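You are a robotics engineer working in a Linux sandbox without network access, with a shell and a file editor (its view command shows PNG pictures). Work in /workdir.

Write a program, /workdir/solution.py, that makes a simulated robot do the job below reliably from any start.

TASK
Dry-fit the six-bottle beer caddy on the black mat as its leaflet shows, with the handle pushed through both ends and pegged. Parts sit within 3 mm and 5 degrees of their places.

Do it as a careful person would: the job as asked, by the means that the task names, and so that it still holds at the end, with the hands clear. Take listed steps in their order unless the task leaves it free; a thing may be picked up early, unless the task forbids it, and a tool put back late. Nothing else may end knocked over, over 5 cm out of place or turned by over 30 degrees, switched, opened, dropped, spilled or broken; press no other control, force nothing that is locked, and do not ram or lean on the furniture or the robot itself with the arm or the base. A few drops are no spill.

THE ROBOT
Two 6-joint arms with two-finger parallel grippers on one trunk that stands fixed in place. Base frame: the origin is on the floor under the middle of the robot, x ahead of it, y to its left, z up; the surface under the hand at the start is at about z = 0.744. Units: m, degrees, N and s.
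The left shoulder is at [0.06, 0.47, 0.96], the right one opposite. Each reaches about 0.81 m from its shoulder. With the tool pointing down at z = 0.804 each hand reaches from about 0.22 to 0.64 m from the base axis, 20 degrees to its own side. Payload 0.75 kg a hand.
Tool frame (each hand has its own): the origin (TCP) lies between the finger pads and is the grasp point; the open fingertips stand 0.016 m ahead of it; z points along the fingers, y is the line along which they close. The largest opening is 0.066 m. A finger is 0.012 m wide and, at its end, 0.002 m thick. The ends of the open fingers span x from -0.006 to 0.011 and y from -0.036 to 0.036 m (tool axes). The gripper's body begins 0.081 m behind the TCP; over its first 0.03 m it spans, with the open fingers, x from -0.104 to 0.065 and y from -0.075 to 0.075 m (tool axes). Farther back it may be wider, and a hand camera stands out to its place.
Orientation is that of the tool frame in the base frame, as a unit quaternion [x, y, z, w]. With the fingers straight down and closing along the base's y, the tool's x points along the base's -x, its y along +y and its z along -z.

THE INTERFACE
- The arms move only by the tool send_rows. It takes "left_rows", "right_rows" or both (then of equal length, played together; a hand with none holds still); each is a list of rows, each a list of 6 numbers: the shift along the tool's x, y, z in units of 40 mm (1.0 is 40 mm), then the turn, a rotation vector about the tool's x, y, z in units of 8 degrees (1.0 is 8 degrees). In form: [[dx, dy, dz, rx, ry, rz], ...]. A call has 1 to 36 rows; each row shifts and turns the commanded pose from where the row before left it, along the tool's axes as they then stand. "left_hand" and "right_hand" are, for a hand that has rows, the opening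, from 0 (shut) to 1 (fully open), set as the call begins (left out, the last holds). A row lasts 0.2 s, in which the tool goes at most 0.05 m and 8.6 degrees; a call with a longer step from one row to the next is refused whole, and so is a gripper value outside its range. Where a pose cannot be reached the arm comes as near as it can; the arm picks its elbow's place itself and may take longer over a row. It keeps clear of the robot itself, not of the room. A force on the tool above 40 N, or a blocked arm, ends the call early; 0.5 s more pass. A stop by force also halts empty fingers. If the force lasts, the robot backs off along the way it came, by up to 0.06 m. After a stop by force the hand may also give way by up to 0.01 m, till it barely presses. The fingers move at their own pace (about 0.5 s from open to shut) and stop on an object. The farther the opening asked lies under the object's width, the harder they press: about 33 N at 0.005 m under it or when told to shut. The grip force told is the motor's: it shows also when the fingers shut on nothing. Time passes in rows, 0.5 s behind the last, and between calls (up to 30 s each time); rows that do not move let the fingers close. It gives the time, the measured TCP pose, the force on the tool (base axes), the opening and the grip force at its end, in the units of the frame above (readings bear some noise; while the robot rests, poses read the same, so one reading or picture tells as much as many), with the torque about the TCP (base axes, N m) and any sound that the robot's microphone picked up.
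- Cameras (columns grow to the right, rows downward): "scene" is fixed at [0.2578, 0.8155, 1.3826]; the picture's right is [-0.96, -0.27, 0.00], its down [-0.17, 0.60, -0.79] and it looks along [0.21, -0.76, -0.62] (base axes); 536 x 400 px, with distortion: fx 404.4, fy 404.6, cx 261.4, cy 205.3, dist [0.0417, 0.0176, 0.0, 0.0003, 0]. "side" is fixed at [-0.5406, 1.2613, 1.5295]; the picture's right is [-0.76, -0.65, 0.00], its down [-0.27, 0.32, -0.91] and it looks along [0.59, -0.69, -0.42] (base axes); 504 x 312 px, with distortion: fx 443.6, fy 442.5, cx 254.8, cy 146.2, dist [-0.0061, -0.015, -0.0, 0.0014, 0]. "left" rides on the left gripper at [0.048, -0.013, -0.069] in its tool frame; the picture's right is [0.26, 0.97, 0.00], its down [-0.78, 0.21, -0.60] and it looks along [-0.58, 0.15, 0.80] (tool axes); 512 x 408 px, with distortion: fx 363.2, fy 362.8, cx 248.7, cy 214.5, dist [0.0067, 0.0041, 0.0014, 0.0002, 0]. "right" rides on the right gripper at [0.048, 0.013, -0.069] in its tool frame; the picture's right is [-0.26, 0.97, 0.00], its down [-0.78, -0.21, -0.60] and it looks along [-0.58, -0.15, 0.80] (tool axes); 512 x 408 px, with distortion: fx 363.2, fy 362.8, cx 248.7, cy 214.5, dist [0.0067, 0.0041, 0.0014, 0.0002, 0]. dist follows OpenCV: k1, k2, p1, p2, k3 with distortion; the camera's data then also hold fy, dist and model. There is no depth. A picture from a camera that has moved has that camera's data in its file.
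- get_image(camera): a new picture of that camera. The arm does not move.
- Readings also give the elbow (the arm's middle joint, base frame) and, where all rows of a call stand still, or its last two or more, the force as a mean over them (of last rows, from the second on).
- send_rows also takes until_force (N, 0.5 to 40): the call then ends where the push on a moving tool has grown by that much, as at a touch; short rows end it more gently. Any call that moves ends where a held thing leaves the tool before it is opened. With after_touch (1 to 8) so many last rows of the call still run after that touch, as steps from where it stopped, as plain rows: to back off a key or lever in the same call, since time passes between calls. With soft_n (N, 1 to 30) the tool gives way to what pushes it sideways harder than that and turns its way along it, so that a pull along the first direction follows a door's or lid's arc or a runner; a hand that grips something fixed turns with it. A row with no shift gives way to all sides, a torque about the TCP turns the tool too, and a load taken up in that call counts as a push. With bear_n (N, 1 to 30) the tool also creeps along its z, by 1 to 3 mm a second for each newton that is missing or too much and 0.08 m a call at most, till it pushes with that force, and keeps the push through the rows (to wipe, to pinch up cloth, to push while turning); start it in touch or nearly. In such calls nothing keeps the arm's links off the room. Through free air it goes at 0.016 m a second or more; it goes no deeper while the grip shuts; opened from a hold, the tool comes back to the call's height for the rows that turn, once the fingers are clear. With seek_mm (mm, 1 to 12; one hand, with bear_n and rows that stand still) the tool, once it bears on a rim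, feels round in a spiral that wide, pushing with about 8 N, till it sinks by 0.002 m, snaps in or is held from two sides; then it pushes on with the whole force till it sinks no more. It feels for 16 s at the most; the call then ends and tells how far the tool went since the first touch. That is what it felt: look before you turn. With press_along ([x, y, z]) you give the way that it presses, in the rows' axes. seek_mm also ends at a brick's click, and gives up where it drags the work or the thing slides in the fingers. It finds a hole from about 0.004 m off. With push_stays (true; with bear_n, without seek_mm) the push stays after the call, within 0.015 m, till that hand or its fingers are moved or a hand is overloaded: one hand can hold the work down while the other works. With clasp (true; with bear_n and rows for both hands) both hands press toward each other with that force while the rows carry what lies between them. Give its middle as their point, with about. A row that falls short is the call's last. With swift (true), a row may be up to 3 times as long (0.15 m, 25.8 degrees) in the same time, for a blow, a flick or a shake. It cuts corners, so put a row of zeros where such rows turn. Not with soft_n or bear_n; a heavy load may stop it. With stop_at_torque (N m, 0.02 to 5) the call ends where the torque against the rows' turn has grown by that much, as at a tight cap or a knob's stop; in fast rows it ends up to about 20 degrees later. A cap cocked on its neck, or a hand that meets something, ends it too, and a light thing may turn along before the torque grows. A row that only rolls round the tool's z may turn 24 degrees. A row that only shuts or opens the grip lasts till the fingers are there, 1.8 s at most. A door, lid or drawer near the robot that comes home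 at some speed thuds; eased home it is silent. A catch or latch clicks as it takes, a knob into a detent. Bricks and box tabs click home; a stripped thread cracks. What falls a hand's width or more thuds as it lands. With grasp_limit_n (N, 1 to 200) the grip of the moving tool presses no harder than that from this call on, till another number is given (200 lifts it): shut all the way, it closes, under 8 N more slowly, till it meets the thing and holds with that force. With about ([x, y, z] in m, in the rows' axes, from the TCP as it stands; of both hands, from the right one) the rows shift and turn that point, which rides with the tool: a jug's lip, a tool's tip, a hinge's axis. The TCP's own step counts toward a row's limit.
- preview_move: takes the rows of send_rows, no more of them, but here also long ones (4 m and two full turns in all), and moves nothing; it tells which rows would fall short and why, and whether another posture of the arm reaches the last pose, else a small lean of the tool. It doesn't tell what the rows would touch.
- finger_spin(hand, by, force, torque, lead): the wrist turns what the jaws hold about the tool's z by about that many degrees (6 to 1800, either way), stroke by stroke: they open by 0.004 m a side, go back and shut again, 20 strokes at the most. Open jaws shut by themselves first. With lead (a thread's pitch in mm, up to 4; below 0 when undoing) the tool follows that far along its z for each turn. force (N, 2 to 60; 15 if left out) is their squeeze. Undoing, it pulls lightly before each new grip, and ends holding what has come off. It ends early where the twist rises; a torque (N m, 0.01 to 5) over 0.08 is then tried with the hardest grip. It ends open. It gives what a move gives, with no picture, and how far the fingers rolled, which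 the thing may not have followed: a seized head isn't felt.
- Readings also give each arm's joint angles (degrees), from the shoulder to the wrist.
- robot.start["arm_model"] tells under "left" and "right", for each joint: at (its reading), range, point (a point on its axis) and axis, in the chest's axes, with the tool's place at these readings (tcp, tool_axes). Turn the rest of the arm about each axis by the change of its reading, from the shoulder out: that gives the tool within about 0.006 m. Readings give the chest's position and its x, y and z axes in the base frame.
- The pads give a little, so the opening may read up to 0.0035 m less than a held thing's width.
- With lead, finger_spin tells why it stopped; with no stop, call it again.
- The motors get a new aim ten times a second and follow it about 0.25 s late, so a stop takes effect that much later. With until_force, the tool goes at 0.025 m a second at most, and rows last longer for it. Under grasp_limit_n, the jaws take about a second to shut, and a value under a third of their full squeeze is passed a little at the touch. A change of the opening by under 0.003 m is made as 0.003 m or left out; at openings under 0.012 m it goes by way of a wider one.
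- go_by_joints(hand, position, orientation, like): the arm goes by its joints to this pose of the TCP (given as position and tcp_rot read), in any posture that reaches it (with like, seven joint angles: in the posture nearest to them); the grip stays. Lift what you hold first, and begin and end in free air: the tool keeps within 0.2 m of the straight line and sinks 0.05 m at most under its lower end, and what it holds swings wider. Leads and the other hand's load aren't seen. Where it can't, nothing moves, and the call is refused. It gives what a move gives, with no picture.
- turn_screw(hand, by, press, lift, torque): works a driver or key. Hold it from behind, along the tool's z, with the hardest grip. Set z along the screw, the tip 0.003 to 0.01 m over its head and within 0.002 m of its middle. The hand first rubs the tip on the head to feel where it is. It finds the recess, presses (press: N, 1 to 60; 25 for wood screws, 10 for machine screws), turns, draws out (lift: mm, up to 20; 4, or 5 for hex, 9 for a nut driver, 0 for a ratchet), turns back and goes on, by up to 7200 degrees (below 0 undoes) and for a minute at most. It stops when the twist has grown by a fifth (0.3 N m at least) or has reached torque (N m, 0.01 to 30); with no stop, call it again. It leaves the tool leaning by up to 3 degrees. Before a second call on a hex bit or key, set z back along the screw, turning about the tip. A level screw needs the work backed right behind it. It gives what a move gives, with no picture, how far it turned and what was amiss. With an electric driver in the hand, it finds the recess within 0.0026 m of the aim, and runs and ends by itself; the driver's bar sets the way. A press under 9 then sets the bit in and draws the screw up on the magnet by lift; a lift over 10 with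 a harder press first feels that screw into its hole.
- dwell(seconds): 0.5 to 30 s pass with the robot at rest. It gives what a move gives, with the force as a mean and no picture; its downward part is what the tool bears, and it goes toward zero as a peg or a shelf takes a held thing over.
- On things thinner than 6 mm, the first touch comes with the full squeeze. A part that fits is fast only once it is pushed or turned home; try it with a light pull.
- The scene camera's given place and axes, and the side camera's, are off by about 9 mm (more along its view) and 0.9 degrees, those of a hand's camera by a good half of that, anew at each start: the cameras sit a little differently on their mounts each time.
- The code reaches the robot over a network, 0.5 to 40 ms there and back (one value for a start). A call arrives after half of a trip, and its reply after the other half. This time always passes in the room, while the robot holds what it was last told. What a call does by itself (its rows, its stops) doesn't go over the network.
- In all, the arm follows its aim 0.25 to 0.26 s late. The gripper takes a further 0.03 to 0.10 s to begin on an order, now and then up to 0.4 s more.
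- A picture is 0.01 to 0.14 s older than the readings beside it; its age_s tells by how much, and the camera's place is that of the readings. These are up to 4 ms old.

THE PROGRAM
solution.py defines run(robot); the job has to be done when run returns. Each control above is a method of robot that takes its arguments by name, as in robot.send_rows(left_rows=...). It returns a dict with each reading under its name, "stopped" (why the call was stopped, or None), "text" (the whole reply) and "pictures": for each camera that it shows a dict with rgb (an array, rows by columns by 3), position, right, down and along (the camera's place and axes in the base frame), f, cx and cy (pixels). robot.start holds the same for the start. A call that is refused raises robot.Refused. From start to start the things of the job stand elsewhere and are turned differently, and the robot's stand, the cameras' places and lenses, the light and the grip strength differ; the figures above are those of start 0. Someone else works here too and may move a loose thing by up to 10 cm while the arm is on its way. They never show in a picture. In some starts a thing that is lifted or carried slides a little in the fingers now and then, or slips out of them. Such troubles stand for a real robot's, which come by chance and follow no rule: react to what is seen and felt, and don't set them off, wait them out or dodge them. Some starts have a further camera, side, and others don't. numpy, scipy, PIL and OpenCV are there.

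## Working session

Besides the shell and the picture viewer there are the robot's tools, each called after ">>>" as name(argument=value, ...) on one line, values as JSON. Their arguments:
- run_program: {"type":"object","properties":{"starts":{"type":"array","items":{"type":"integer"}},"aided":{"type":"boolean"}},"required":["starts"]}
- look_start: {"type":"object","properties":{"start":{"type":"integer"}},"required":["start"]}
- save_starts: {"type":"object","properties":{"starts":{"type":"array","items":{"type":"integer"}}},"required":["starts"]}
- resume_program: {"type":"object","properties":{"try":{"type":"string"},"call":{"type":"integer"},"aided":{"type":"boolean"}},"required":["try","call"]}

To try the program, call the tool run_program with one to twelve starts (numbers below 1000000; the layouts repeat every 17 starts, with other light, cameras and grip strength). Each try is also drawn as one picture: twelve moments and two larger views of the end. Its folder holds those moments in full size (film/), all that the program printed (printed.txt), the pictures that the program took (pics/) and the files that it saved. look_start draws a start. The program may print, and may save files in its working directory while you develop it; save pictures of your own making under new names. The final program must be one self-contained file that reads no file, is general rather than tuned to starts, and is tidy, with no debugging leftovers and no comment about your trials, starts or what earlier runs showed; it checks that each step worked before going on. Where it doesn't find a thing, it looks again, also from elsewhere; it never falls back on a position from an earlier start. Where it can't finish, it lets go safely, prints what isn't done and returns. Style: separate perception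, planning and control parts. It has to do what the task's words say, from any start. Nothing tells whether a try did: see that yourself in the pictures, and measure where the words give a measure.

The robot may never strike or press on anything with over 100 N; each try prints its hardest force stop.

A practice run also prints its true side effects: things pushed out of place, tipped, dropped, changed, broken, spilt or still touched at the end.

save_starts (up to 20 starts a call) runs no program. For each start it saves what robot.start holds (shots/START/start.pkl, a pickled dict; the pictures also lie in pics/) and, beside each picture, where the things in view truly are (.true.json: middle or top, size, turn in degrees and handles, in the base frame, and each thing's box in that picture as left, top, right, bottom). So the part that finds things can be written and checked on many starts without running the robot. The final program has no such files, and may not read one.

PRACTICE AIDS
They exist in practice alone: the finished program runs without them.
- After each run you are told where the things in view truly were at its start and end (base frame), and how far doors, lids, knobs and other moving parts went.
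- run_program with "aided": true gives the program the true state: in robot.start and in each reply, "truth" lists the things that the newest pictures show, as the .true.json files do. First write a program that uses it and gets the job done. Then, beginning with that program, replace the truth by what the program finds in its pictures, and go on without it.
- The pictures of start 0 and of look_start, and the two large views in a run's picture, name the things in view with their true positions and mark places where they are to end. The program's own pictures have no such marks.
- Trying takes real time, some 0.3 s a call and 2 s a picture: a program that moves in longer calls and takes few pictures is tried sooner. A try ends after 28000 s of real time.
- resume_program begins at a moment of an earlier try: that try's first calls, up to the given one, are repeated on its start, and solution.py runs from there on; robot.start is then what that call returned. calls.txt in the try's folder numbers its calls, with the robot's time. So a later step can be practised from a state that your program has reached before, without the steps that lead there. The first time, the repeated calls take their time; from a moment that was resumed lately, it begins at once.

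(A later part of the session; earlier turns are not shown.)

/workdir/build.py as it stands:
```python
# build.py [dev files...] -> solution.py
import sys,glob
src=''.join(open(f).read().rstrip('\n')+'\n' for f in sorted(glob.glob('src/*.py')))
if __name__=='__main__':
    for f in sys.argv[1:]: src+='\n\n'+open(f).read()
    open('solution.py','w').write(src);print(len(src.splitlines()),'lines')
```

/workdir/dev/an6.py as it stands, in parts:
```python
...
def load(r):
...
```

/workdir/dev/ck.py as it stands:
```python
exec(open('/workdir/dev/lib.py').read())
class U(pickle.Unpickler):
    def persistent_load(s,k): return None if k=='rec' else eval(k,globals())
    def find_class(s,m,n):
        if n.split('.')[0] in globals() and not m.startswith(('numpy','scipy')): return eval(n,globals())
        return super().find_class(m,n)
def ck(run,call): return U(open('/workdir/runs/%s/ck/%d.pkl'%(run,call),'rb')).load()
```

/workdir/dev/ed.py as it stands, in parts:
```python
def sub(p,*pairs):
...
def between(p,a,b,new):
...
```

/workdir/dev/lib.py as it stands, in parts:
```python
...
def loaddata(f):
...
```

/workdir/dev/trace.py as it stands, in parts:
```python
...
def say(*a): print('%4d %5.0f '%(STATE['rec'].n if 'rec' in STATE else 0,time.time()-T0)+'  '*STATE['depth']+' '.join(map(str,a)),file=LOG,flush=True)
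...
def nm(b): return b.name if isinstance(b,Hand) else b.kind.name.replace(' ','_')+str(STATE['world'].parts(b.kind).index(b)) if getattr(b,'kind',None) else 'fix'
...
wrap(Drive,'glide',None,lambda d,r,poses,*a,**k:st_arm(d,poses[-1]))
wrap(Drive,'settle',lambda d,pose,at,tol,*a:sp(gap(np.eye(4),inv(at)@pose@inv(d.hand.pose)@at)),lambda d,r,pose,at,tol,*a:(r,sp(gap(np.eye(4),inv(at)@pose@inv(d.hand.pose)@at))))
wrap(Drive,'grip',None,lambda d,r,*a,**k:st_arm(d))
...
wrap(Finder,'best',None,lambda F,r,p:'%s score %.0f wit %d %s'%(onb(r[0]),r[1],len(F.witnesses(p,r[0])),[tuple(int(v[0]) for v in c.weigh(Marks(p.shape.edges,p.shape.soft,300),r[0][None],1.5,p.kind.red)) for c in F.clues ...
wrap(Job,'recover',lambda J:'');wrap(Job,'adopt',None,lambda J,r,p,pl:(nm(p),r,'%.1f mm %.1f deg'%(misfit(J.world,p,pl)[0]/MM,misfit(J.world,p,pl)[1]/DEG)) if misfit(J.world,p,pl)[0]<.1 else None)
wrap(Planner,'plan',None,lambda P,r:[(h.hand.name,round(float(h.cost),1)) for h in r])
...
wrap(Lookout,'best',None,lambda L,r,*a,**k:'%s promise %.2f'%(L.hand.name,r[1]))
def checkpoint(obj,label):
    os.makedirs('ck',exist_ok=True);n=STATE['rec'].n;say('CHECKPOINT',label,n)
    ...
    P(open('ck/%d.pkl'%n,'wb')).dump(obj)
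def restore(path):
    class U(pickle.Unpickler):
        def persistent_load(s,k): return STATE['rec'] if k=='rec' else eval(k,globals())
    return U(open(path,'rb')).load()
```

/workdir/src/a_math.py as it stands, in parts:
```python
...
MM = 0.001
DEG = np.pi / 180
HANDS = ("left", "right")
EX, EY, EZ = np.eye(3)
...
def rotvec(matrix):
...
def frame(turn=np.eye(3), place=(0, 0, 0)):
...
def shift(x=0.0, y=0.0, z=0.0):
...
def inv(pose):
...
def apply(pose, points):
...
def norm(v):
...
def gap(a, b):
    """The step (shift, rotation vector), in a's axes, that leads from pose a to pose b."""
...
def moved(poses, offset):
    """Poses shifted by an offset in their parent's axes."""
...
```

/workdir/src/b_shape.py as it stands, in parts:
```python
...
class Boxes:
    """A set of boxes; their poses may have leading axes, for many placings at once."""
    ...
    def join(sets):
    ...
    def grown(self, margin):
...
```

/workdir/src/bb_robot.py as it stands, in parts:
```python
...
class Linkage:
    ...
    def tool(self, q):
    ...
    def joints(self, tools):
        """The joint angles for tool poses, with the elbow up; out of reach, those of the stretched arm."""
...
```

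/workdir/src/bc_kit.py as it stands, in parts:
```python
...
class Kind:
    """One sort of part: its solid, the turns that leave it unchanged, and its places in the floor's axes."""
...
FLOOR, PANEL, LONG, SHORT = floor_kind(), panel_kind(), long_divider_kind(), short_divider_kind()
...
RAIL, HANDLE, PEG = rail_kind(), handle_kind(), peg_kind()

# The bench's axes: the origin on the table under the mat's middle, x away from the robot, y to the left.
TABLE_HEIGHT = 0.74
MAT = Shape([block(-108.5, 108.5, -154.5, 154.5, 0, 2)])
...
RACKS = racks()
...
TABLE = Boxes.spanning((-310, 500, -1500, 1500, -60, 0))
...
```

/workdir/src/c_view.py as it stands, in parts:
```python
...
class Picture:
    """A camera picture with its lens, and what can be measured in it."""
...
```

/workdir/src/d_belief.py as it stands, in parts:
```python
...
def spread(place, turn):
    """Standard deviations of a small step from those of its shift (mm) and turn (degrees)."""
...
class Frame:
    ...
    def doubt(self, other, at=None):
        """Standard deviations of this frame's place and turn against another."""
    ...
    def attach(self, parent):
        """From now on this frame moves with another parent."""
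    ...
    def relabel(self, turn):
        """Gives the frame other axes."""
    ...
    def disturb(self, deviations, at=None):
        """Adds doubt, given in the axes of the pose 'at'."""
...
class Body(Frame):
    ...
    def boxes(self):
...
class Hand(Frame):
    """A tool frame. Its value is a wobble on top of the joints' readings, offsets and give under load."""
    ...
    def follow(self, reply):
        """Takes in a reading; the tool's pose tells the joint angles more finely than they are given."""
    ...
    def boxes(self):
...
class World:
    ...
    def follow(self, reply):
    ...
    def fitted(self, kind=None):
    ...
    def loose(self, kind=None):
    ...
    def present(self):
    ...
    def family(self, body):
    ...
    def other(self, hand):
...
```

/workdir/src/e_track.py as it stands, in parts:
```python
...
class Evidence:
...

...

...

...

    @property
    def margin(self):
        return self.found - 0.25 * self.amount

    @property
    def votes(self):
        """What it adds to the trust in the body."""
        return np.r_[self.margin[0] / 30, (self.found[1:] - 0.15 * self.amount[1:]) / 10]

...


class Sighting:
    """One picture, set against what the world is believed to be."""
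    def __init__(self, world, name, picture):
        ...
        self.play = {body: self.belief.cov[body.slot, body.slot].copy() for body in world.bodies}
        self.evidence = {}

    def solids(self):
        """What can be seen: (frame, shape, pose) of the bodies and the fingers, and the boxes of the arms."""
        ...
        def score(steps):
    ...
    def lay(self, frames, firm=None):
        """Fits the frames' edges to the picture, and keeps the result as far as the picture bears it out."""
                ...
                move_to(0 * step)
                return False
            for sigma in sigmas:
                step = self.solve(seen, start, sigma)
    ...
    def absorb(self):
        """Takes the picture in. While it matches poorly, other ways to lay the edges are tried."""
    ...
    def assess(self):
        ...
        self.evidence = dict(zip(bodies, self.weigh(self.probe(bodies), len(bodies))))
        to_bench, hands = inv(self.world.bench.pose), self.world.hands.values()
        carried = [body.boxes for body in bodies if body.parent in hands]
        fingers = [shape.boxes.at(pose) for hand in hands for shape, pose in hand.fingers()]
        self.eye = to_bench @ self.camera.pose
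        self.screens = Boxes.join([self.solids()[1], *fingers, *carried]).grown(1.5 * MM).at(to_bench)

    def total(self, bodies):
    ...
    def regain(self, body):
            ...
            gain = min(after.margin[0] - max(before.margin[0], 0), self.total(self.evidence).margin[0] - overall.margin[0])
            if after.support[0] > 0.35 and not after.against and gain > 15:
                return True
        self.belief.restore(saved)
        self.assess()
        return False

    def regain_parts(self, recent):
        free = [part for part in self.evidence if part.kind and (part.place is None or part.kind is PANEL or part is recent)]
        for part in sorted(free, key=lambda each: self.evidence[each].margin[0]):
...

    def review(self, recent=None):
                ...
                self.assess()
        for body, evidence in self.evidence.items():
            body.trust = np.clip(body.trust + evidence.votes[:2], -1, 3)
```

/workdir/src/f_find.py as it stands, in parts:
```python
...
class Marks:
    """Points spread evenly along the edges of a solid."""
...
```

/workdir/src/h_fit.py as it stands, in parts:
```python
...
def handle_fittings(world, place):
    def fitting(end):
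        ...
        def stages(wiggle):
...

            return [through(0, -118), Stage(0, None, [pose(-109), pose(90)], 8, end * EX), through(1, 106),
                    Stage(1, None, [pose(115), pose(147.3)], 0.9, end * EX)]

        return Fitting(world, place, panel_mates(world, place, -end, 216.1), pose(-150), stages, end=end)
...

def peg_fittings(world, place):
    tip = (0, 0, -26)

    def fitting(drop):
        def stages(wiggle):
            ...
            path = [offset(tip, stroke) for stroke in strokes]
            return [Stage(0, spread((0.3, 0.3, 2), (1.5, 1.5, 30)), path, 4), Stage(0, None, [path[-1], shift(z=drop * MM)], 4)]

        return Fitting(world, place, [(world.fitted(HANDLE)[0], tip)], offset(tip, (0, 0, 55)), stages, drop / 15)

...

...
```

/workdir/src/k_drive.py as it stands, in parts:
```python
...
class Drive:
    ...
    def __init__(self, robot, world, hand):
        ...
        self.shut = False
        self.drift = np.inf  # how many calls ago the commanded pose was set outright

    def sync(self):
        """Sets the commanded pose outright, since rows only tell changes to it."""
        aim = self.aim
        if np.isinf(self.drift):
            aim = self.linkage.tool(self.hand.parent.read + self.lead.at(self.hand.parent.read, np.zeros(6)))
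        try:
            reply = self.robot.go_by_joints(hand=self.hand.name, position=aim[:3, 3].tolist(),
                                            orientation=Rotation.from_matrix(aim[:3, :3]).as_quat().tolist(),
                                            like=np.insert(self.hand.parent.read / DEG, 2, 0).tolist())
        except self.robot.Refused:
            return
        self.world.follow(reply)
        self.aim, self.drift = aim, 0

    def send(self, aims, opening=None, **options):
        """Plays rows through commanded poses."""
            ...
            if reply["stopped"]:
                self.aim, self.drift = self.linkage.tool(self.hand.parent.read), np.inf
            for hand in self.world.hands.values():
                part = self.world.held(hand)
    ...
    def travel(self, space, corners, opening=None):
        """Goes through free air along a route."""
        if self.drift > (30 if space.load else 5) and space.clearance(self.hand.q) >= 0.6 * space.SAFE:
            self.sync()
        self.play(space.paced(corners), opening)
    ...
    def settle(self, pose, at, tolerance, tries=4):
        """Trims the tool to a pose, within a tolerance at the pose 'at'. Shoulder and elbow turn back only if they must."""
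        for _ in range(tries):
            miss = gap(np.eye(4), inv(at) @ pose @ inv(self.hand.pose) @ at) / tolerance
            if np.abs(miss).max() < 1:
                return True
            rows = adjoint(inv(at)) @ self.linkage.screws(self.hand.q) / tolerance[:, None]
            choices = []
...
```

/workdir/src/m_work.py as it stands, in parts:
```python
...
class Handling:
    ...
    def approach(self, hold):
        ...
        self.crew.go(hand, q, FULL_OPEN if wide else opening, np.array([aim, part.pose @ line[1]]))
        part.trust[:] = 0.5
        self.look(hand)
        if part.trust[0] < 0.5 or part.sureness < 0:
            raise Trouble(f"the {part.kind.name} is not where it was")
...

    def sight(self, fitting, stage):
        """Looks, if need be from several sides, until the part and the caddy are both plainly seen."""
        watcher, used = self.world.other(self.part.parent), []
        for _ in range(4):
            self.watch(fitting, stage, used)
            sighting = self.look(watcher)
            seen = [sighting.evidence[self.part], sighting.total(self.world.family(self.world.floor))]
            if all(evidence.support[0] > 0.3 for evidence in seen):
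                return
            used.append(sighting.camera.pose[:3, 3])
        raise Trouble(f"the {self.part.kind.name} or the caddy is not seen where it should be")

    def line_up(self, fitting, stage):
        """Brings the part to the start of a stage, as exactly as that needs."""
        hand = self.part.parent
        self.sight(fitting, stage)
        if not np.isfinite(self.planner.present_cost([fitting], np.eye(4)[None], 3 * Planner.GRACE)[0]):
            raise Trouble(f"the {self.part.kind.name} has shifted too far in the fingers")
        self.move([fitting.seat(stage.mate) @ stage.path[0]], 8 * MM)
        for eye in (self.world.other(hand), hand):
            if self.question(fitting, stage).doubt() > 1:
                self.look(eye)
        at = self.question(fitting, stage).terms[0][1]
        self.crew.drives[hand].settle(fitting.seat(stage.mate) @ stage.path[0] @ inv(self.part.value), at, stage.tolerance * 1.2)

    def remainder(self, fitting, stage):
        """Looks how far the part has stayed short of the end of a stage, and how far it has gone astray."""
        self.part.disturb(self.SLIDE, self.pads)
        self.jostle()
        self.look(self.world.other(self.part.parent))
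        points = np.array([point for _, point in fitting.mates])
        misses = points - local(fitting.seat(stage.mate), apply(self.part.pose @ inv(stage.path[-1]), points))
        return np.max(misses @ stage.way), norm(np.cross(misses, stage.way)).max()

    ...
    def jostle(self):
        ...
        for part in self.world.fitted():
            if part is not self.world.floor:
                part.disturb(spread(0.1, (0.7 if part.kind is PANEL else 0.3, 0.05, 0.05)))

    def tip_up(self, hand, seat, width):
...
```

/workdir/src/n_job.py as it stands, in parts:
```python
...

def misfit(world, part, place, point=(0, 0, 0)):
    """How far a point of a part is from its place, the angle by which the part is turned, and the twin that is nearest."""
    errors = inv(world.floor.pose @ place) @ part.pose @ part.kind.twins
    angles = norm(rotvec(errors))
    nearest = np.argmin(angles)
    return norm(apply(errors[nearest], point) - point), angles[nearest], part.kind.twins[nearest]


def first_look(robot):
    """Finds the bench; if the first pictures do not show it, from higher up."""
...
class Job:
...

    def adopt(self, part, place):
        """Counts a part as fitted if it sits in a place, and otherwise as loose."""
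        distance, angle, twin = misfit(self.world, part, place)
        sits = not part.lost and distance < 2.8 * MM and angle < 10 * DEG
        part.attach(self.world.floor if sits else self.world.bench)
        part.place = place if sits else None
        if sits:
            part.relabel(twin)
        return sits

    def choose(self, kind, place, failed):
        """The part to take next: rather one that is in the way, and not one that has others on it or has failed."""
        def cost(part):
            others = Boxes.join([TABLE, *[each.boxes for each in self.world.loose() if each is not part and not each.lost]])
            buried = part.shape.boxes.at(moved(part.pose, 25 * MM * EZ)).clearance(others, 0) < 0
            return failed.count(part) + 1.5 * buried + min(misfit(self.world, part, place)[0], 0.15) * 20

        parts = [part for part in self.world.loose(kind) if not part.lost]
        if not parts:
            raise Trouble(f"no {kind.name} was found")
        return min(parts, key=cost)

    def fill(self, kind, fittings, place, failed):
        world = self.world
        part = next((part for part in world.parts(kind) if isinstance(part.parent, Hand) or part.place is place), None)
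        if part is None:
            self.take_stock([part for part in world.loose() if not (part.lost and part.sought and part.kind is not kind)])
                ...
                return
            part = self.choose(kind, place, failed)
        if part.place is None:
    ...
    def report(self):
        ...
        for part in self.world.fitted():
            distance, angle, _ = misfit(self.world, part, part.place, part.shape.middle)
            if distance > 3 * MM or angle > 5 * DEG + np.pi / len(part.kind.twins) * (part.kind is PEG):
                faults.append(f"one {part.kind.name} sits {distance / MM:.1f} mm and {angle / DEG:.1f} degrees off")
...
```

```bash
cd /workdir && cp -r src src_bak_ctx6 && rm -rf runs/01[0-7]* runs/00* 2>/dev/null; cat dev/ed.py dev/lib.py; python3 - <<'E'
exec(open('/workdir/dev/ed.py').read())
# ---- tracking
sub('src/e_track.py','''        self.evidence = {}
''','''        self.evidence, self.refound = {}, []
''','''        to_bench, hands = inv(self.world.bench.pose), self.world.hands.values()
        carried = [body.boxes for body in bodies if body.parent in hands]
        fingers = [shape.boxes.at(pose) for hand in hands for shape, pose in hand.fingers()]
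        self.eye = to_bench @ self.camera.pose
        self.screens = Boxes.join([self.solids()[1], *fingers, *carried]).grown(1.5 * MM).at(to_bench)
''','''        to_bench = inv(self.world.bench.pose)
        carried = [body.boxes.grown(1.5 * MM) for body in bodies if isinstance(body.parent, Hand)]
        self.eye, self.screens = to_bench @ self.camera.pose, Boxes.join([self.arms(), *carried]).at(to_bench)

    def arms(self):
        fingers = [shape.boxes.at(pose) for hand in self.world.hands.values() for shape, pose in hand.fingers()]
        return Boxes.join([self.solids()[1], *fingers]).grown(1.5 * MM)
''','''            if after.support[0] > 0.35 and not after.against and gain > 15:
                return True
''','''            if after.support[0] > 0.35 and not after.against and gain > 15:
                self.refound.append(body)
                return True
''','''    def regain_parts(self, recent):
''','''    def slide(self, body):
        """Shifts a long part along its length if the picture shows that it ends elsewhere."""
        clue = Clue(self.picture, self.camera.pose, self.arms(), [each for each in self.world.present() if each is not body])
        steps = frame(place=np.outer(np.arange(-50, 51) * 2 * MM, EX))
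        scores = clue.score(Marks(body.shape.edges, body.shape.soft, 400), body.pose @ steps, 2.5, body.kind.red)
        if scores.max() > scores[48:53].max() + 25:
            body.value = body.value @ steps[np.argmax(scores)]
            body.disturb(spread((5, 0.5, 0.5), 0.3))
            self.lay([body])
            self.assess()
            self.refound.append(body)

    def regain_parts(self, recent):
''','''        for body, evidence in self.evidence.items():
            body.trust = np.clip(body.trust + evidence.votes[:2], -1, 3)
''','''        if recent in self.evidence and recent.may_slide:
            self.slide(recent)
        for body, evidence in self.evidence.items():
            body.trust = np.full(2, 0.5) if body in self.refound else np.clip(body.trust + evidence.votes[:2], -1, 3)
''')
sub('src/d_belief.py','''    @property
    def sureness(self):
        may_slide = self.place is None and self.shape.radius > 0.1
        return self.trust.min() if may_slide else self.trust[0]
''','''    @property
    def may_slide(self):
        return self.place is None and self.shape.radius > 0.1

    @property
    def sureness(self):
        return self.trust.min() if self.may_slide else self.trust[0]
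''')
# ---- drive
between('src/k_drive.py','    def sync(self):','    def send(self','''    def sync(self):
        """Sets the commanded pose outright, since rows only tell changes to it."""
        read = self.hand.parent.read
        if np.isinf(self.drift):
            self.lead.way = np.zeros(6)
            self.aim = self.linkage.tool(read + self.lead.at(read, self.lead.way))
        with suppress(self.robot.Refused):
            reply = self.robot.go_by_joints(hand=self.hand.name, position=self.aim[:3, 3].tolist(),
                                            orientation=Rotation.from_matrix(self.aim[:3, :3]).as_quat().tolist(),
                                            like=np.insert(read / DEG, 2, 0).tolist())
            self.world.follow(reply)
            self.drift = np.inf if reply["stopped"] else 0

''')
sub('src/k_drive.py','''                self.aim, self.drift = self.linkage.tool(self.hand.parent.read), np.inf
''','''                self.drift = np.inf
                self.sync()
''','''        if self.drift > (30 if space.load else 5) and space.clearance(self.hand.q) >= 0.6 * space.SAFE:
''','''        if np.isinf(self.drift) or (self.drift > (30 if space.load else 5) and space.clearance(self.hand.q) >= 0.6 * space.SAFE):
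''','''        for _ in range(tries):
            miss = gap(np.eye(4), inv(at) @ pose @ inv(self.hand.pose) @ at) / tolerance
            if np.abs(miss).max() < 1:
                return True
''','''        for left in range(tries, -1, -1):
            miss = gap(np.eye(4), inv(at) @ pose @ inv(self.hand.pose) @ at) / tolerance
            if np.abs(miss).max() < 1 or not left:
                break
''','''        return False
''','''        if norm((miss * tolerance)[:3]) > 5 * MM:
            self.drift = np.inf
            raise Trouble(f"the {self.hand.name} hand does not get to where it is sent")
''')
# ---- work
sub('src/m_work.py','''        part.trust[:] = 0.5
        self.look(hand)
''','''        part.trust = np.minimum(part.trust, 0.5)
        self.look(hand)
''')
between('src/m_work.py','    def sight(self','    def remainder(self','''    def sight(self, fitting, stage):
        """Looks, if need be from several sides, until the part and the caddy are both plainly seen."""
        part, watcher, used = self.part, self.world.other(self.part.parent), []
        part.trust[:] = 0
        for _ in range(4):
            self.watch(fitting, stage, used)
            sighting = self.look(watcher)
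            if min(sighting.evidence[part].support[0], sighting.total(self.world.family(self.world.floor)).support[0]) > 0.3:
                for eye in (watcher, part.parent):
                    if part.sureness < 1:
                        self.look(eye)
                if part.sureness >= 1:
                    return
            used.append(sighting.camera.pose[:3, 3])
            part.disturb(self.SLIDE * 3, self.pads)
        raise Trouble(f"the {part.kind.name} or the caddy is not seen where it should be")

    def line_up(self, fitting, stage):
        """Brings the part to the start of a stage, as exactly as that needs."""
        hand, watcher = self.part.parent, self.world.other(self.part.parent)
        self.sight(fitting, stage)
        if not np.isfinite(self.planner.present_cost([fitting], np.eye(4)[None], 3 * Planner.GRACE)[0]):
            raise Trouble(f"the {self.part.kind.name} has shifted too far in the fingers")
        self.move([fitting.seat(stage.mate) @ stage.path[0]], 8 * MM)
        for eye in (watcher, hand):
            if self.question(fitting, stage).doubt() > 1:
                self.look(eye)
        if self.part.sureness < 1:
            self.look(watcher)
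        at = self.question(fitting, stage).terms[0][1]
        self.crew.drives[hand].settle(fitting.seat(stage.mate) @ stage.path[0] @ inv(self.part.value), at, stage.tolerance * 1.2)

''')
sub('src/m_work.py','''        self.look(self.world.other(self.part.parent))
        points =''','''        sighting = self.look(self.world.other(self.part.parent))
        if sighting.total(self.world.family(self.world.floor)).support[0] < 0.15:
            raise Trouble("the caddy has been pushed out of place")
        points =''','''            if part is not self.world.floor:
                part.disturb(spread(0.1, (0.7 if part.kind is PANEL else 0.3, 0.05, 0.05)))
''','''            if part is not self.world.floor:
                part.disturb(spread((1.5 if part.kind is HANDLE else 0.1, 0.1, 0.1), (0.7 if part.kind is PANEL else 0.3, 0.05, 0.05)))
''')
sub('src/h_fit.py','''            return [through(0, -118), Stage(0, None, [pose(-109), pose(90)], 8, end * EX), through(1, 106),
                    Stage(1, None, [pose(115), pose(147.3)], 0.9, end * EX)]
''','''            def onward(mate, stops, slack):
                return [Stage(mate, None, [pose(a), pose(b)], slack, end * EX) for a, b in zip(stops, stops[1:])]

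            return [through(0, -118), *onward(0, (-109, -95, -50, 20, 90), 5), through(1, 106),
                    *onward(1, (115, 128), 4), *onward(1, (128, 147.3), 0.9)]
''','''def peg_fittings(world, place):
    tip = (0, 0, -26)
''','''def peg_fittings(world, place):
    """Once its pin is in the bore, the peg draws the handle to where its head clears the panel."""
    tip, panel = (0, 0, -26), min(world.fitted(PANEL), key=lambda each: norm(each.place[:3, 3] - place[:3, 3]))
''','''Stage(0, None, [path[-1], shift(z=drop * MM)], 4)]''','''Stage(1, None, [path[-1], path[-1], shift(z=drop * MM)], 4)]''',
'''[(world.fitted(HANDLE)[0], tip)], offset''','''[(world.fitted(HANDLE)[0], tip), (panel, tip)], offset''')
# ---- job
between('src/n_job.py','def misfit(','def first_look(','''def misfit(world, part, place, point=(0, 0, 0)):
    """The step from a place to a part, taken at a point of the part, and the twin of the part that is nearest."""
    errors = inv(world.floor.pose @ place) @ part.pose @ part.kind.twins
    nearest = np.argmin(norm(rotvec(errors)))
    return np.r_[apply(errors[nearest], point) - point, rotvec(errors[nearest])], part.kind.twins[nearest]


''')
between('src/n_job.py','    def adopt(','    def fill(','''    def adopt(self, part, place):
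        """Counts a part as fitted if it sits in a place, and otherwise as loose. The joints hold it along and across."""
        step, twin = misfit(self.world, part, place)
        sits = not part.lost and np.all(np.abs(step) < spread((5, 3.5, 2.8), (10, 10 if part.kind is PEG else 2.5, 10)))
        if part.place is not None and not sits:
            part.trust[:] = 0
        part.attach(self.world.floor if sits else self.world.bench)
        part.place = place if sits else None
        if sits:
            part.relabel(twin)
        return sits

    def choose(self, kind, place, failed):
        """The part to take next: first one that is in the way, and rather not one that has others on it or has failed."""
        def cost(part):
            others = Boxes.join([TABLE, *[each.boxes for each in self.world.loose() if each is not part and not each.lost]])
            buried = part.shape.boxes.at(moved(part.pose, 25 * MM * EZ)).clearance(others, 0) < 0
            in_the_way = part.boxes.clearance(CADDY.at(self.world.floor.pose), 0) < 0
            return not in_the_way, failed.count(part) + 1.5 * buried

        parts = [part for part in self.world.loose(kind) if not part.lost]
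        if not parts:
            raise Trouble(f"no {kind.name} was found")
        return min(parts, key=cost)

''')
sub('src/n_job.py','''            distance, angle, _ = misfit(self.world, part, part.place, part.shape.middle)
''','''            distance, angle = norm(misfit(self.world, part, part.place, part.shape.middle)[0].reshape(2, 3))
''','''part = self.choose(kind, place, failed)''','''part = self.choose(kind, failed)''','''def choose(self, kind, place, failed)''','''def choose(self, kind, failed)''')
sub('src/bc_kit.py','''
# The bench's axes:''','''CADDY = Boxes.spanning((-135, 135, -100, 100, 0, 250))  # the room that it takes above its floor

# The bench's axes:''')
# ---- dev
sub('dev/trace.py',"""(nm(p),r,'%.1f mm %.1f deg'%(misfit(J.world,p,pl)[0]/MM,misfit(J.world,p,pl)[1]/DEG)) if misfit(J.world,p,pl)[0]<.1 else None)""",
"""(nm(p),r,sp(misfit(J.world,p,pl)[0])) if norm(misfit(J.world,p,pl)[0][:3])<.1 else None)
def _slide(S,b): STATE['pre']=b.pose
_sl=Sighting.slide
def _slide(S,b):
    p=b.pose;_sl(S,b)
    if not np.array_equal(p,b.pose): say('regain slide True',nm(b),sp(gap(p,b.pose)))
Sighting.slide=_slide""",
"lambda d,r,pose,at,tol,*a:(r,sp(gap","lambda d,r,pose,at,tol,*a:(sp(gap")
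between('dev/trace.py','def checkpoint(','def restore(','''def dump(obj,path,keep=None):
    os.makedirs(os.path.dirname(path),exist_ok=True)
    known={id(Hand.Joints):'Hand.Joints'}
    for k,v in list(globals().items()):
        if isinstance(v,(Kind,Shape)) and k.isupper() or isinstance(v,type) and v.__module__==Kind.__module__: known[id(v)]=k
        if isinstance(v,Kind) and k.isupper():
            known[id(v.shape)]=k+'.shape'
            for i,p in enumerate(v.places): known[id(p)]='%s.places[%d]'%(k,i)
    for i,v in enumerate(RACKS): known[id(v)]='RACKS[%d]'%i
    class P(pickle.Pickler):
        def persistent_id(s,o):
            if isinstance(o,Rec): return 'rec'
            if id(o) in known: return known[id(o)]
            if isinstance(o,Sighting): return 'None'
            if isinstance(o,Picture):
                t=o.told;rgb=o.rgb if o is keep else 0*o.rgb
                return dict(rgb=cv2.imencode('.png',rgb.astype(np.uint8))[1].tobytes(),f=o.given[0,0],fy=o.given[0,1],cx=o.given[1,0],cy=o.given[1,1],dist=o.dist,right=t[:3,0],down=t[:3,1],along=t[:3,2],position=t[:3,3])
    P(open(path,'wb')).dump(obj)
def checkpoint(obj,label):
    n=STATE['rec'].n;say('CHECKPOINT',label,n);dump(obj,'ck/%d.pkl'%n)
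_look=Crew.look
def _look2(C,name,recent=None):
    STATE['recent']=recent;return _look(C,name,recent)
Crew.look=_look2
_abs=Sighting.absorb
def _abs2(S):
    if 'world' in STATE: dump((S.world,S.name,S.picture,STATE.get('recent')),'st/%04d.pkl'%STATE['rec'].n,S.picture)
    return _abs(S)
Sighting.absorb=_abs2
def unpersist(k):
    if isinstance(k,dict): return Picture(dict(k,rgb=cv2.imdecode(np.frombuffer(k['rgb'],np.uint8),1)))
    return STATE.get('rec') if k=='rec' else eval(k,globals())
''')
sub('dev/trace.py',"return STATE['rec'] if k=='rec' else eval(k,globals())\n    return U","return unpersist(k)\n    return U")
open('dev/ck.py','w').write('''exec(open('/workdir/dev/lib.py').read())
class U(pickle.Unpickler):
    def persistent_load(s,k):
        if isinstance(k,dict): return Picture(dict(k,rgb=cv2.imdecode(np.frombuffer(k['rgb'],np.uint8),1)))
        return None if k=='rec' else eval(k,globals())
    def find_class(s,m,n):
        if n.split('.')[0] in globals() and not m.startswith(('numpy','scipy')): return eval(n,globals())
        return super().find_class(m,n)
def ck(run,call): return U(open('/workdir/runs/%s/ck/%d.pkl'%(run,call),'rb')).load()
def st(run,call): return U(open('/workdir/runs/%s/st/%04d.pkl'%(run,call),'rb')).load()
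def sp(v): return (np.asarray(v)/spread(1,1)).round(1)
''')
E
python3 build.py dev/trace.py dev/ex6.py; sed -n '/def review/,$p' src/e_track.py
```

```text
def sub(p,*pairs):
    p='/workdir/'+p;s=open(p).read()
    for a,b in zip(pairs[::2],pairs[1::2]):
        assert a in s,(p,a)
        s=s.replace(a,b)
    open(p,'w').write(s)
def between(p,a,b,new):
    p='/workdir/'+p;s=open(p).read();i=s.index(a);j=s.index(b,i+1) if b else len(s)
    open(p,'w').write(s[:i]+new+s[j:])
import time,sys,json,glob,pickle,os
for f in sorted(glob.glob('/workdir/src/*.py')): exec(compile(open(f).read(),f,'exec'))
np.set_printoptions(precision=3,suppress=True,linewidth=170)
def loaddata(f):
    f=f[:-4] if f.endswith('.png') else f
    d=json.load(open(f+'.json'));d['rgb']=cv2.imread(f+'.png')[...,::-1].copy();return d
def draw(pic,st,wt=None,s=1):
    im=cv2.resize(pic.rgb[...,::-1].astype(np.uint8),None,fx=s,fy=s,interpolation=cv2.INTER_CUBIC)
    for i in range(len(st.pixel)):
        t=st.normal[i,::-1]*[1,-1]*st.length[i]*0.3;c=(0,255,0) if wt is None or wt[i]>0.3 else (255,0,255)
        a,b=[tuple(np.round((((st.pixel[i]+k*t)+0.5)*s-0.5)*16).astype(int)) for k in(1,-1)]
        cv2.line(im,a,b,c,1,cv2.LINE_AA,4)
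    return im
def wire(im,pic,cam,boxes,col=(0,255,255),s=1):
    C=np.array(np.meshgrid([-1,1],[-1,1],[-1,1],indexing='ij')).reshape(3,-1).T
    for T,h in zip(boxes.poses,boxes.halves):
        P=apply(T,C*h)
        for i in range(8):
            for b in (1,2,4):
                if i&b: continue
                L=local(cam,np.linspace(P[i],P[i|b],30));L=L[(L[:,2]>0.02)&(np.abs(L[:,:2]).max(1)<1.2*L[:,2])]
                if len(L)>1: cv2.polylines(im,[np.round((pic.project(L)+.5)*s*16-8).astype(np.int32)],False,col,1,cv2.LINE_AA,4)
    return im
def sheet(ims,cols,out):
    H=max(i.shape[0] for i in ims);W=max(i.shape[1] for i in ims);c=np.zeros((-(-len(ims)//cols)*H,cols*W,3),np.uint8)
    for k,i in enumerate(ims): c[k//cols*H:k//cols*H+i.shape[0],k%cols*W:k%cols*W+i.shape[1]]=i
    cv2.imwrite(out,c)
def over(S,s=1,label=''):
    W=S.world;st=S.stretches(W.present()+list(W.hands.values()));im=draw(S.picture,st,None,s)
    cv2.putText(im,label,(4,20),0,.6,(0,255,255),2);return im
3176 lines
    def review(self, recent=None):
        """Looks again for the parts that can shift, or for the whole caddy, if the picture speaks against them."""
        caddy, saved = self.total(self.world.family(self.world.floor)), self.belief.save()
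        margin = self.regain_parts(recent)
        if caddy.margin[0] < 0.08 * caddy.amount[0] - 10:
            unmoved = self.belief.save()
            self.belief.restore(saved)
            self.assess()
            if not self.regain(self.world.floor) or self.regain_parts(recent) < margin + 30:
                self.belief.restore(unmoved)
                self.assess()
        if recent in self.evidence and recent.may_slide:
            self.slide(recent)
        for body, evidence in self.evidence.items():
            body.trust = np.full(2, 0.5) if body in self.refound else np.clip(body.trust + evidence.votes[:2], -1, 3)
```

```bash
cd /workdir && cat > dev/t_slide.py <<'E'
exec(open('/workdir/dev/ck.py').read())
run='020_start13'
J=[];f=open('runs/%s/joints.pkl'%run,'rb')
while True:
    try: J.append(pickle.load(f))
    except EOFError: break
ovs=sorted(f for f in glob.glob('runs/%s/ov/*.jpg'%run) if 'regain' not in f)
pics=sorted(f for f in glob.glob('runs/%s/pics/*.png'%run) if '/000_' not in f)
for c0,c,name,kind,i in ((635,638,'right',HANDLE,0),(635,640,'right',HANDLE,0),(666,669,'right',HANDLE,0),(666,671,'right',HANDLE,0),(635,638,'right',RAIL,1),(635,640,'right',RAIL,1),(582,585,'right',RAIL,0)):
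    job,_=ck(run,c0);W=job.world
    for h in HANDS:
        W.hands[h].move([j for j in J if j[0]<c and j[1]==h][-1][3])
    k=[i for i,f in enumerate(ovs) if '/%04d_%s'%(c,name) in f][0]
    S=Sighting(W,name,Picture(loaddata(pics[k+len(pics)-len(ovs)])));S.absorb();b=W.parts(kind)[i];p=b.pose
    clue = Clue(S.picture, S.camera.pose, S.arms(), [each for each in W.present() if each is not b])
    steps = frame(place=np.outer(np.arange(-50, 51) * 2 * MM, EX))
    sc = clue.score(Marks(b.shape.edges, b.shape.soft, 400), b.pose @ steps, 2.5, False)
    t=time.time();v=S.evidence[b].votes;S.slide(b);print(c,kind.name,sp(gap(p,b.pose)),v,S.evidence[b].votes,'%.2f s'%(time.time()-t),sc[::5].round(0),sc.max().round(0),(np.argmax(sc)-50)*2)
E
python3 dev/t_slide.py
```

```text
638 handle [0. 0. 0. 0. 0. 0.] [ 4.318  2.116 14.068  3.335] [ 4.318  2.116 14.068  3.335] 0.26 s [32. 21. 33. 37. 37. 41. 39. 52. 43. 55. 82. 58. 39. 46. 31. 48. 41. 40. 44. 37. 28.] 82.0 0
640 handle [0. 0. 0. 0. 0. 0.] [ 3.305  0.    10.338  3.634] [ 3.305  0.    10.338  3.634] 0.27 s [31. 79. 49. 80. 50. 80. 55. 82. 62. 82. 70. 64. 80. 60. 82. 54. 66. 15. 39. 33. 53.] 84.0 54
669 handle [61.3 -0.   0.2 -0.3 -0.2 -0. ] [ 6.075 -0.082 25.542  0.065] [ 8.525  2.635 30.429  1.483] 0.39 s [ 92.  93. 103. 105. 111. 117. 122. 119. 122. 125. 122. 133. 131. 135. 135. 133. 166. 131.  88.  99.  69.] 182.0 62
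671 handle [61.4  0.1  0.4 -0.3  0.   0. ] [ 8.373  0.    32.391  1.213] [ 8.775  3.593 31.898  1.275] 0.31 s [224. 223. 247. 240. 260. 230. 265. 245. 265. 259. 271. 266. 259. 267. 239. 233. 220. 194. 133. 131. 120.] 312.0 62
638 top rail [0. 0. 0. 0. 0. 0.] [10.59   4.347 32.13   2.038] [10.59   4.347 32.13   2.038] 0.26 s [ 39.  45.  38.  38.  51.  41.  53.  57.  70.  78. 124.  72.  78.  62.  56.  69.  46.  27.  17.   1.   7.] 124.0 0
640 top rail [0. 0. 0. 0. 0. 0.] [14.039  2.484 44.361  5.635] [14.039  2.484 44.361  5.635] 0.27 s [158. 153. 168. 160. 152. 162. 138. 122. 122. 120. 194. 110. 105.  84.  91.  80.  44.  37.  32.  -2. -17.] 194.0 0
585 top rail [0. 0. 0. 0. 0. 0.] [ 7.708  1.713 13.621 12.983] [ 7.708  1.713 13.621 12.983] 0.42 s [ -8.  -2. -13. -24. -26. -68. -56. -60. -24. -15.  91.  -3.   3.   4. -27. -30. -30. -40. -43. -38. -32.] 91.0 0
```

```bash
cd /workdir && sed -i 's/Marks(body.shape.edges, body.shape.soft, 400)/Marks(body.shape.edges, body.shape.soft, 1200)/' src/e_track.py && python3 dev/t_slide.py | cut -c1-60,100-220 && python3 build.py dev/trace.py dev/ex6.py
```

```text
638 handle [0. 0. 0. 0. 0. 0.] [ 4.318  2.116 14.068  3.335]32. 21. 33. 37. 37. 41. 39. 52. 43. 55. 82. 58. 39. 46. 31. 48. 41. 40. 44. 37. 28.] 82.0 0
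640 handle [0. 0. 0. 0. 0. 0.] [ 3.305  0.    10.338  3.634]31. 79. 49. 80. 50. 80. 55. 82. 62. 82. 70. 64. 80. 60. 82. 54. 66. 15. 39. 33. 53.] 84.0 54
669 handle [61.3 -0.   0.2 -0.3 -0.2 -0. ] [ 6.075 -0.082 2583] 0.34 s [ 92.  93. 103. 105. 111. 117. 122. 119. 122. 125. 122. 133. 131. 135. 135. 133. 166. 131.  88.  99.  69.] 182
671 handle [61.4  0.1  0.4 -0.3  0.   0. ] [ 8.373  0.    3275] 0.31 s [224. 223. 247. 240. 260. 230. 265. 245. 265. 259. 271. 266. 259. 267. 239. 233. 220. 194. 133. 131. 120.] 312
638 top rail [0. 0. 0. 0. 0. 0.] [10.59   4.347 32.13   2.03 [ 39.  45.  38.  38.  51.  41.  53.  57.  70.  78. 124.  72.  78.  62.  56.  69.  46.  27.  17.   1.   7.] 124.0 0
640 top rail [0. 0. 0. 0. 0. 0.] [14.039  2.484 44.361  5.63 [158. 153. 168. 160. 152. 162. 138. 122. 122. 120. 194. 110. 105.  84.  91.  80.  44.  37.  32.  -2. -17.] 194.0 0
585 top rail [0. 0. 0. 0. 0. 0.] [ 7.708  1.713 13.621 12.98 [ -8.  -2. -13. -24. -26. -68. -56. -60. -24. -15.  91.  -3.   3.   4. -27. -30. -30. -40. -43. -38. -32.] 91.0 0
3176 lines
```

>>> run_program(starts=[1,9])

```text
start 1: the program ran to its end; ended at 69 s after 17 calls; force stops 0; side effects: none; picture: runs/021_start1/film.png
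truly, at the start (base frame, m): caddy floor middle [0.552, -0.002, 0.751], turned -90.0 degrees; end panel middle [0.505, -0.332, 0.874], turned 0.0 degrees; pale slat middle [0.419, 0.395, 0.763], turned 0.0 degrees; red slat middle [0.419, 0.226, 0.763], turned 0.0 degrees; pale slat middle [0.419, 0.311, 0.763], turned 0.0 degrees; top rail middle [0.354, -0.009, 0.757], turned -90.0 degrees; short divider middle [0.505, -0.207, 0.781], turned 0.0 degrees; handle peg middle [0.552, 0.271, 0.77], turned 124.0 degrees; end panel middle [0.505, -0.396, 0.874], turned 0.0 degrees; pale slat middle [0.419, 0.353, 0.763], turned 0.0 degrees; red slat middle [0.419, 0.185, 0.763], turned 0.0 degrees; pale slat middle [0.647, 0.291, 0.753], turned -90.0 degrees; top rail middle [0.412, -0.002, 0.757], turned -90.0 degrees; short divider middle [0.505, -0.267, 0.781], turned 0.0 degrees; handle peg middle [0.576, 0.362, 0.77], turned -61.0 degrees; long divider middle [0.335, -0.293, 0.786], turned -90.0 degrees
truly, at the end (base frame, m): caddy floor middle [0.552, -0.002, 0.751], turned -90.0 degrees; end panel middle [0.505, -0.332, 0.874], turned 0.0 degrees; pale slat middle [0.419, 0.395, 0.763], turned 0.0 degrees; red slat middle [0.419, 0.226, 0.763], turned 0.0 degrees; pale slat middle [0.419, 0.311, 0.763], turned 0.0 degrees; top rail middle [0.354, -0.009, 0.757], turned -90.0 degrees; short divider middle [0.505, -0.207, 0.781], turned 0.0 degrees; handle peg middle [0.552, 0.271, 0.77], turned 124.0 degrees; end panel middle [0.505, -0.396, 0.874], turned 0.0 degrees; pale slat middle [0.419, 0.353, 0.763], turned 0.0 degrees; red slat middle [0.419, 0.185, 0.763], turned 0.0 degrees; pale slat middle [0.647, 0.291, 0.753], turned -90.0 degrees; top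 rail middle [0.412, -0.002, 0.757], turned -90.0 degrees; short divider middle [0.505, -0.267, 0.781], turned 0.0 degrees; handle peg middle [0.576, 0.362, 0.77], turned -61.0 degrees; long divider middle [0.335, -0.293, 0.786], turned -90.0 degrees
Traceback (most recent call last):
  File "solution.py", line 3173, in run
    J.run()
    ~~~~~^^
  File "solution.py", line 3020, in run
    self.persist(*step)
    ~~~~~~~~~~~~^^^^^^^
  File "solution.py", line 3171, in traced
    return persist(J,*step)
  File "solution.py", line 2899, in persist
    return step(*arguments)
  File "solution.py", line 2925, in survey
    self.take_stock(self.world.parts())
    ~~~~~~~~~~~~~~~^^^^^^^^^^^^^^^^^^^^
  File "solution.py", line 2919, in take_stock
    Search(self.crew, sightings).run(parts)
    ~~~~~~~~~~~~~~~~~~~~~~~~~~~~~~~~^^^^^^^
  File "solution.py", line 2582, in run
    self.seek(part)
    ~~~~~~~~~^^^^^^
  File "solution.py", line 3062, in g
    try: r=f(self,*a,**k)
           ~^^^^^^^^^^^^^
  File "solution.py", line 2566, in seek
    refuted += [pose[:3, 3]] * (score > 20)
               ~~~~~~~~~~~~~~^~~~~~~~~~~~~~
TypeError: can't multiply sequence by non-int of type 'numpy.bool'
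calls 17 wait 19 total 80

start 9: the program ran to its end; ended at 616 s after 314 calls; force stops 0; side effects: none; picture: runs/021_start9/film.png
truly, at the start (base frame, m): caddy floor middle [0.552, -0.002, 0.751], turned -90.0 degrees; end panel middle [0.505, -0.332, 0.874], turned 0.0 degrees; pale slat middle [0.419, 0.395, 0.763], turned 0.0 degrees; red slat middle [0.419, 0.226, 0.763], turned 0.0 degrees; pale slat middle [0.419, 0.311, 0.763], turned 0.0 degrees; top rail middle [0.35, -0.002, 0.757], turned -90.0 degrees; short divider middle [0.505, -0.207, 0.781], turned 0.0 degrees; handle peg middle [0.584, 0.298, 0.772], turned 129.0 degrees; end panel middle [0.505, -0.396, 0.874], turned 0.0 degrees; pale slat middle [0.419, 0.353, 0.763], turned 0.0 degrees; red slat middle [0.481, 0.159, 0.754], turned 180.0 degrees; pale slat middle [0.419, 0.269, 0.763], turned 0.0 degrees; top rail middle [0.412, -0.002, 0.757], turned -90.0 degrees; short divider middle [0.505, -0.267, 0.781], turned 0.0 degrees; handle peg middle [0.265, 0.201, 0.766], turned -52.0 degrees; long divider middle [0.335, -0.293, 0.786], turned -90.0 degrees
truly, at the end (base frame, m): caddy floor middle [0.552, -0.004, 0.751], turned -93.0 degrees; end panel middle [0.545, -0.115, 0.872], turned -3.0 degrees; pale slat middle [0.419, 0.395, 0.763], turned 0.0 degrees; red slat middle [0.419, 0.226, 0.763], turned 0.0 degrees; pale slat middle [0.476, 0.002, 0.785], turned 87.0 degrees; top rail middle [0.35, -0.002, 0.757], turned -90.0 degrees; short divider middle [0.549, -0.039, 0.795], turned -5.0 degrees; handle peg middle [0.584, 0.298, 0.772], turned 129.0 degrees; end panel middle [0.558, 0.108, 0.872], turned 177.0 degrees; pale slat middle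 [0.419, 0.353, 0.763], turned 0.0 degrees; red slat middle [0.623, -0.021, 0.84], turned 85.0 degrees; pale slat middle [0.628, -0.007, 0.785], turned 87.0 degrees; top rail middle [0.412, -0.002, 0.757], turned -90.0 degrees; short divider middle [0.554, 0.033, 0.795], turned -5.0 degrees; handle peg middle [0.265, 0.201, 0.766], turned -52.0 degrees; long divider middle [0.552, -0.003, 0.792], turned 87.0 degrees
Trouble: the fingers missed the red slat
Trouble: the red slat slipped out of the right hand
Traceback (most recent call last):
  File "solution.py", line 3173, in run
    J.run()
    ~~~~~^^
  File "solution.py", line 3020, in run
    self.persist(*step)
    ~~~~~~~~~~~~^^^^^^^
  File "solution.py", line 3171, in traced
    return persist(J,*step)
  File "solution.py", line 2899, in persist
    return step(*arguments)
  File "solution.py", line 2974, in fill
    self.take_stock([part for part in world.loose() if not (part.lost and part.sought and part.kind is not kind)])
    ~~~~~~~~~~~~~~~^^^^^^^^^^^^^^^^^^^^^^^^^^^^^^^^^^^^^^^^^^^^^^^^^^^^^^^^^^^^^^^^^^^^^^^^^^^^^^^^^^^^^^^^^^^^^^^
  File "solution.py", line 2919, in take_stock
    Search(self.crew, sightings).run(parts)
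    ~~~~~~~~~~~~~~~~~~~~~~~~~~~~~~~~^^^^^^^
  File "solution.py", line 2582, in run
    self.seek(part)
    ~~~~~~~~~^^^^^^
  File "solution.py", line 3062, in g
    try: r=f(self,*a,**k)
           ~^^^^^^^^^^^^^
  File "solution.py", line 2566, in seek
    refuted += [pose[:3, 3]] * (score > 20)
               ~~~~~~~~~~~~~~^~~~~~~~~~~~~~
TypeError: can't multiply sequence by non-int of type 'numpy.bool'
calls 314 wait 276 total 399
```

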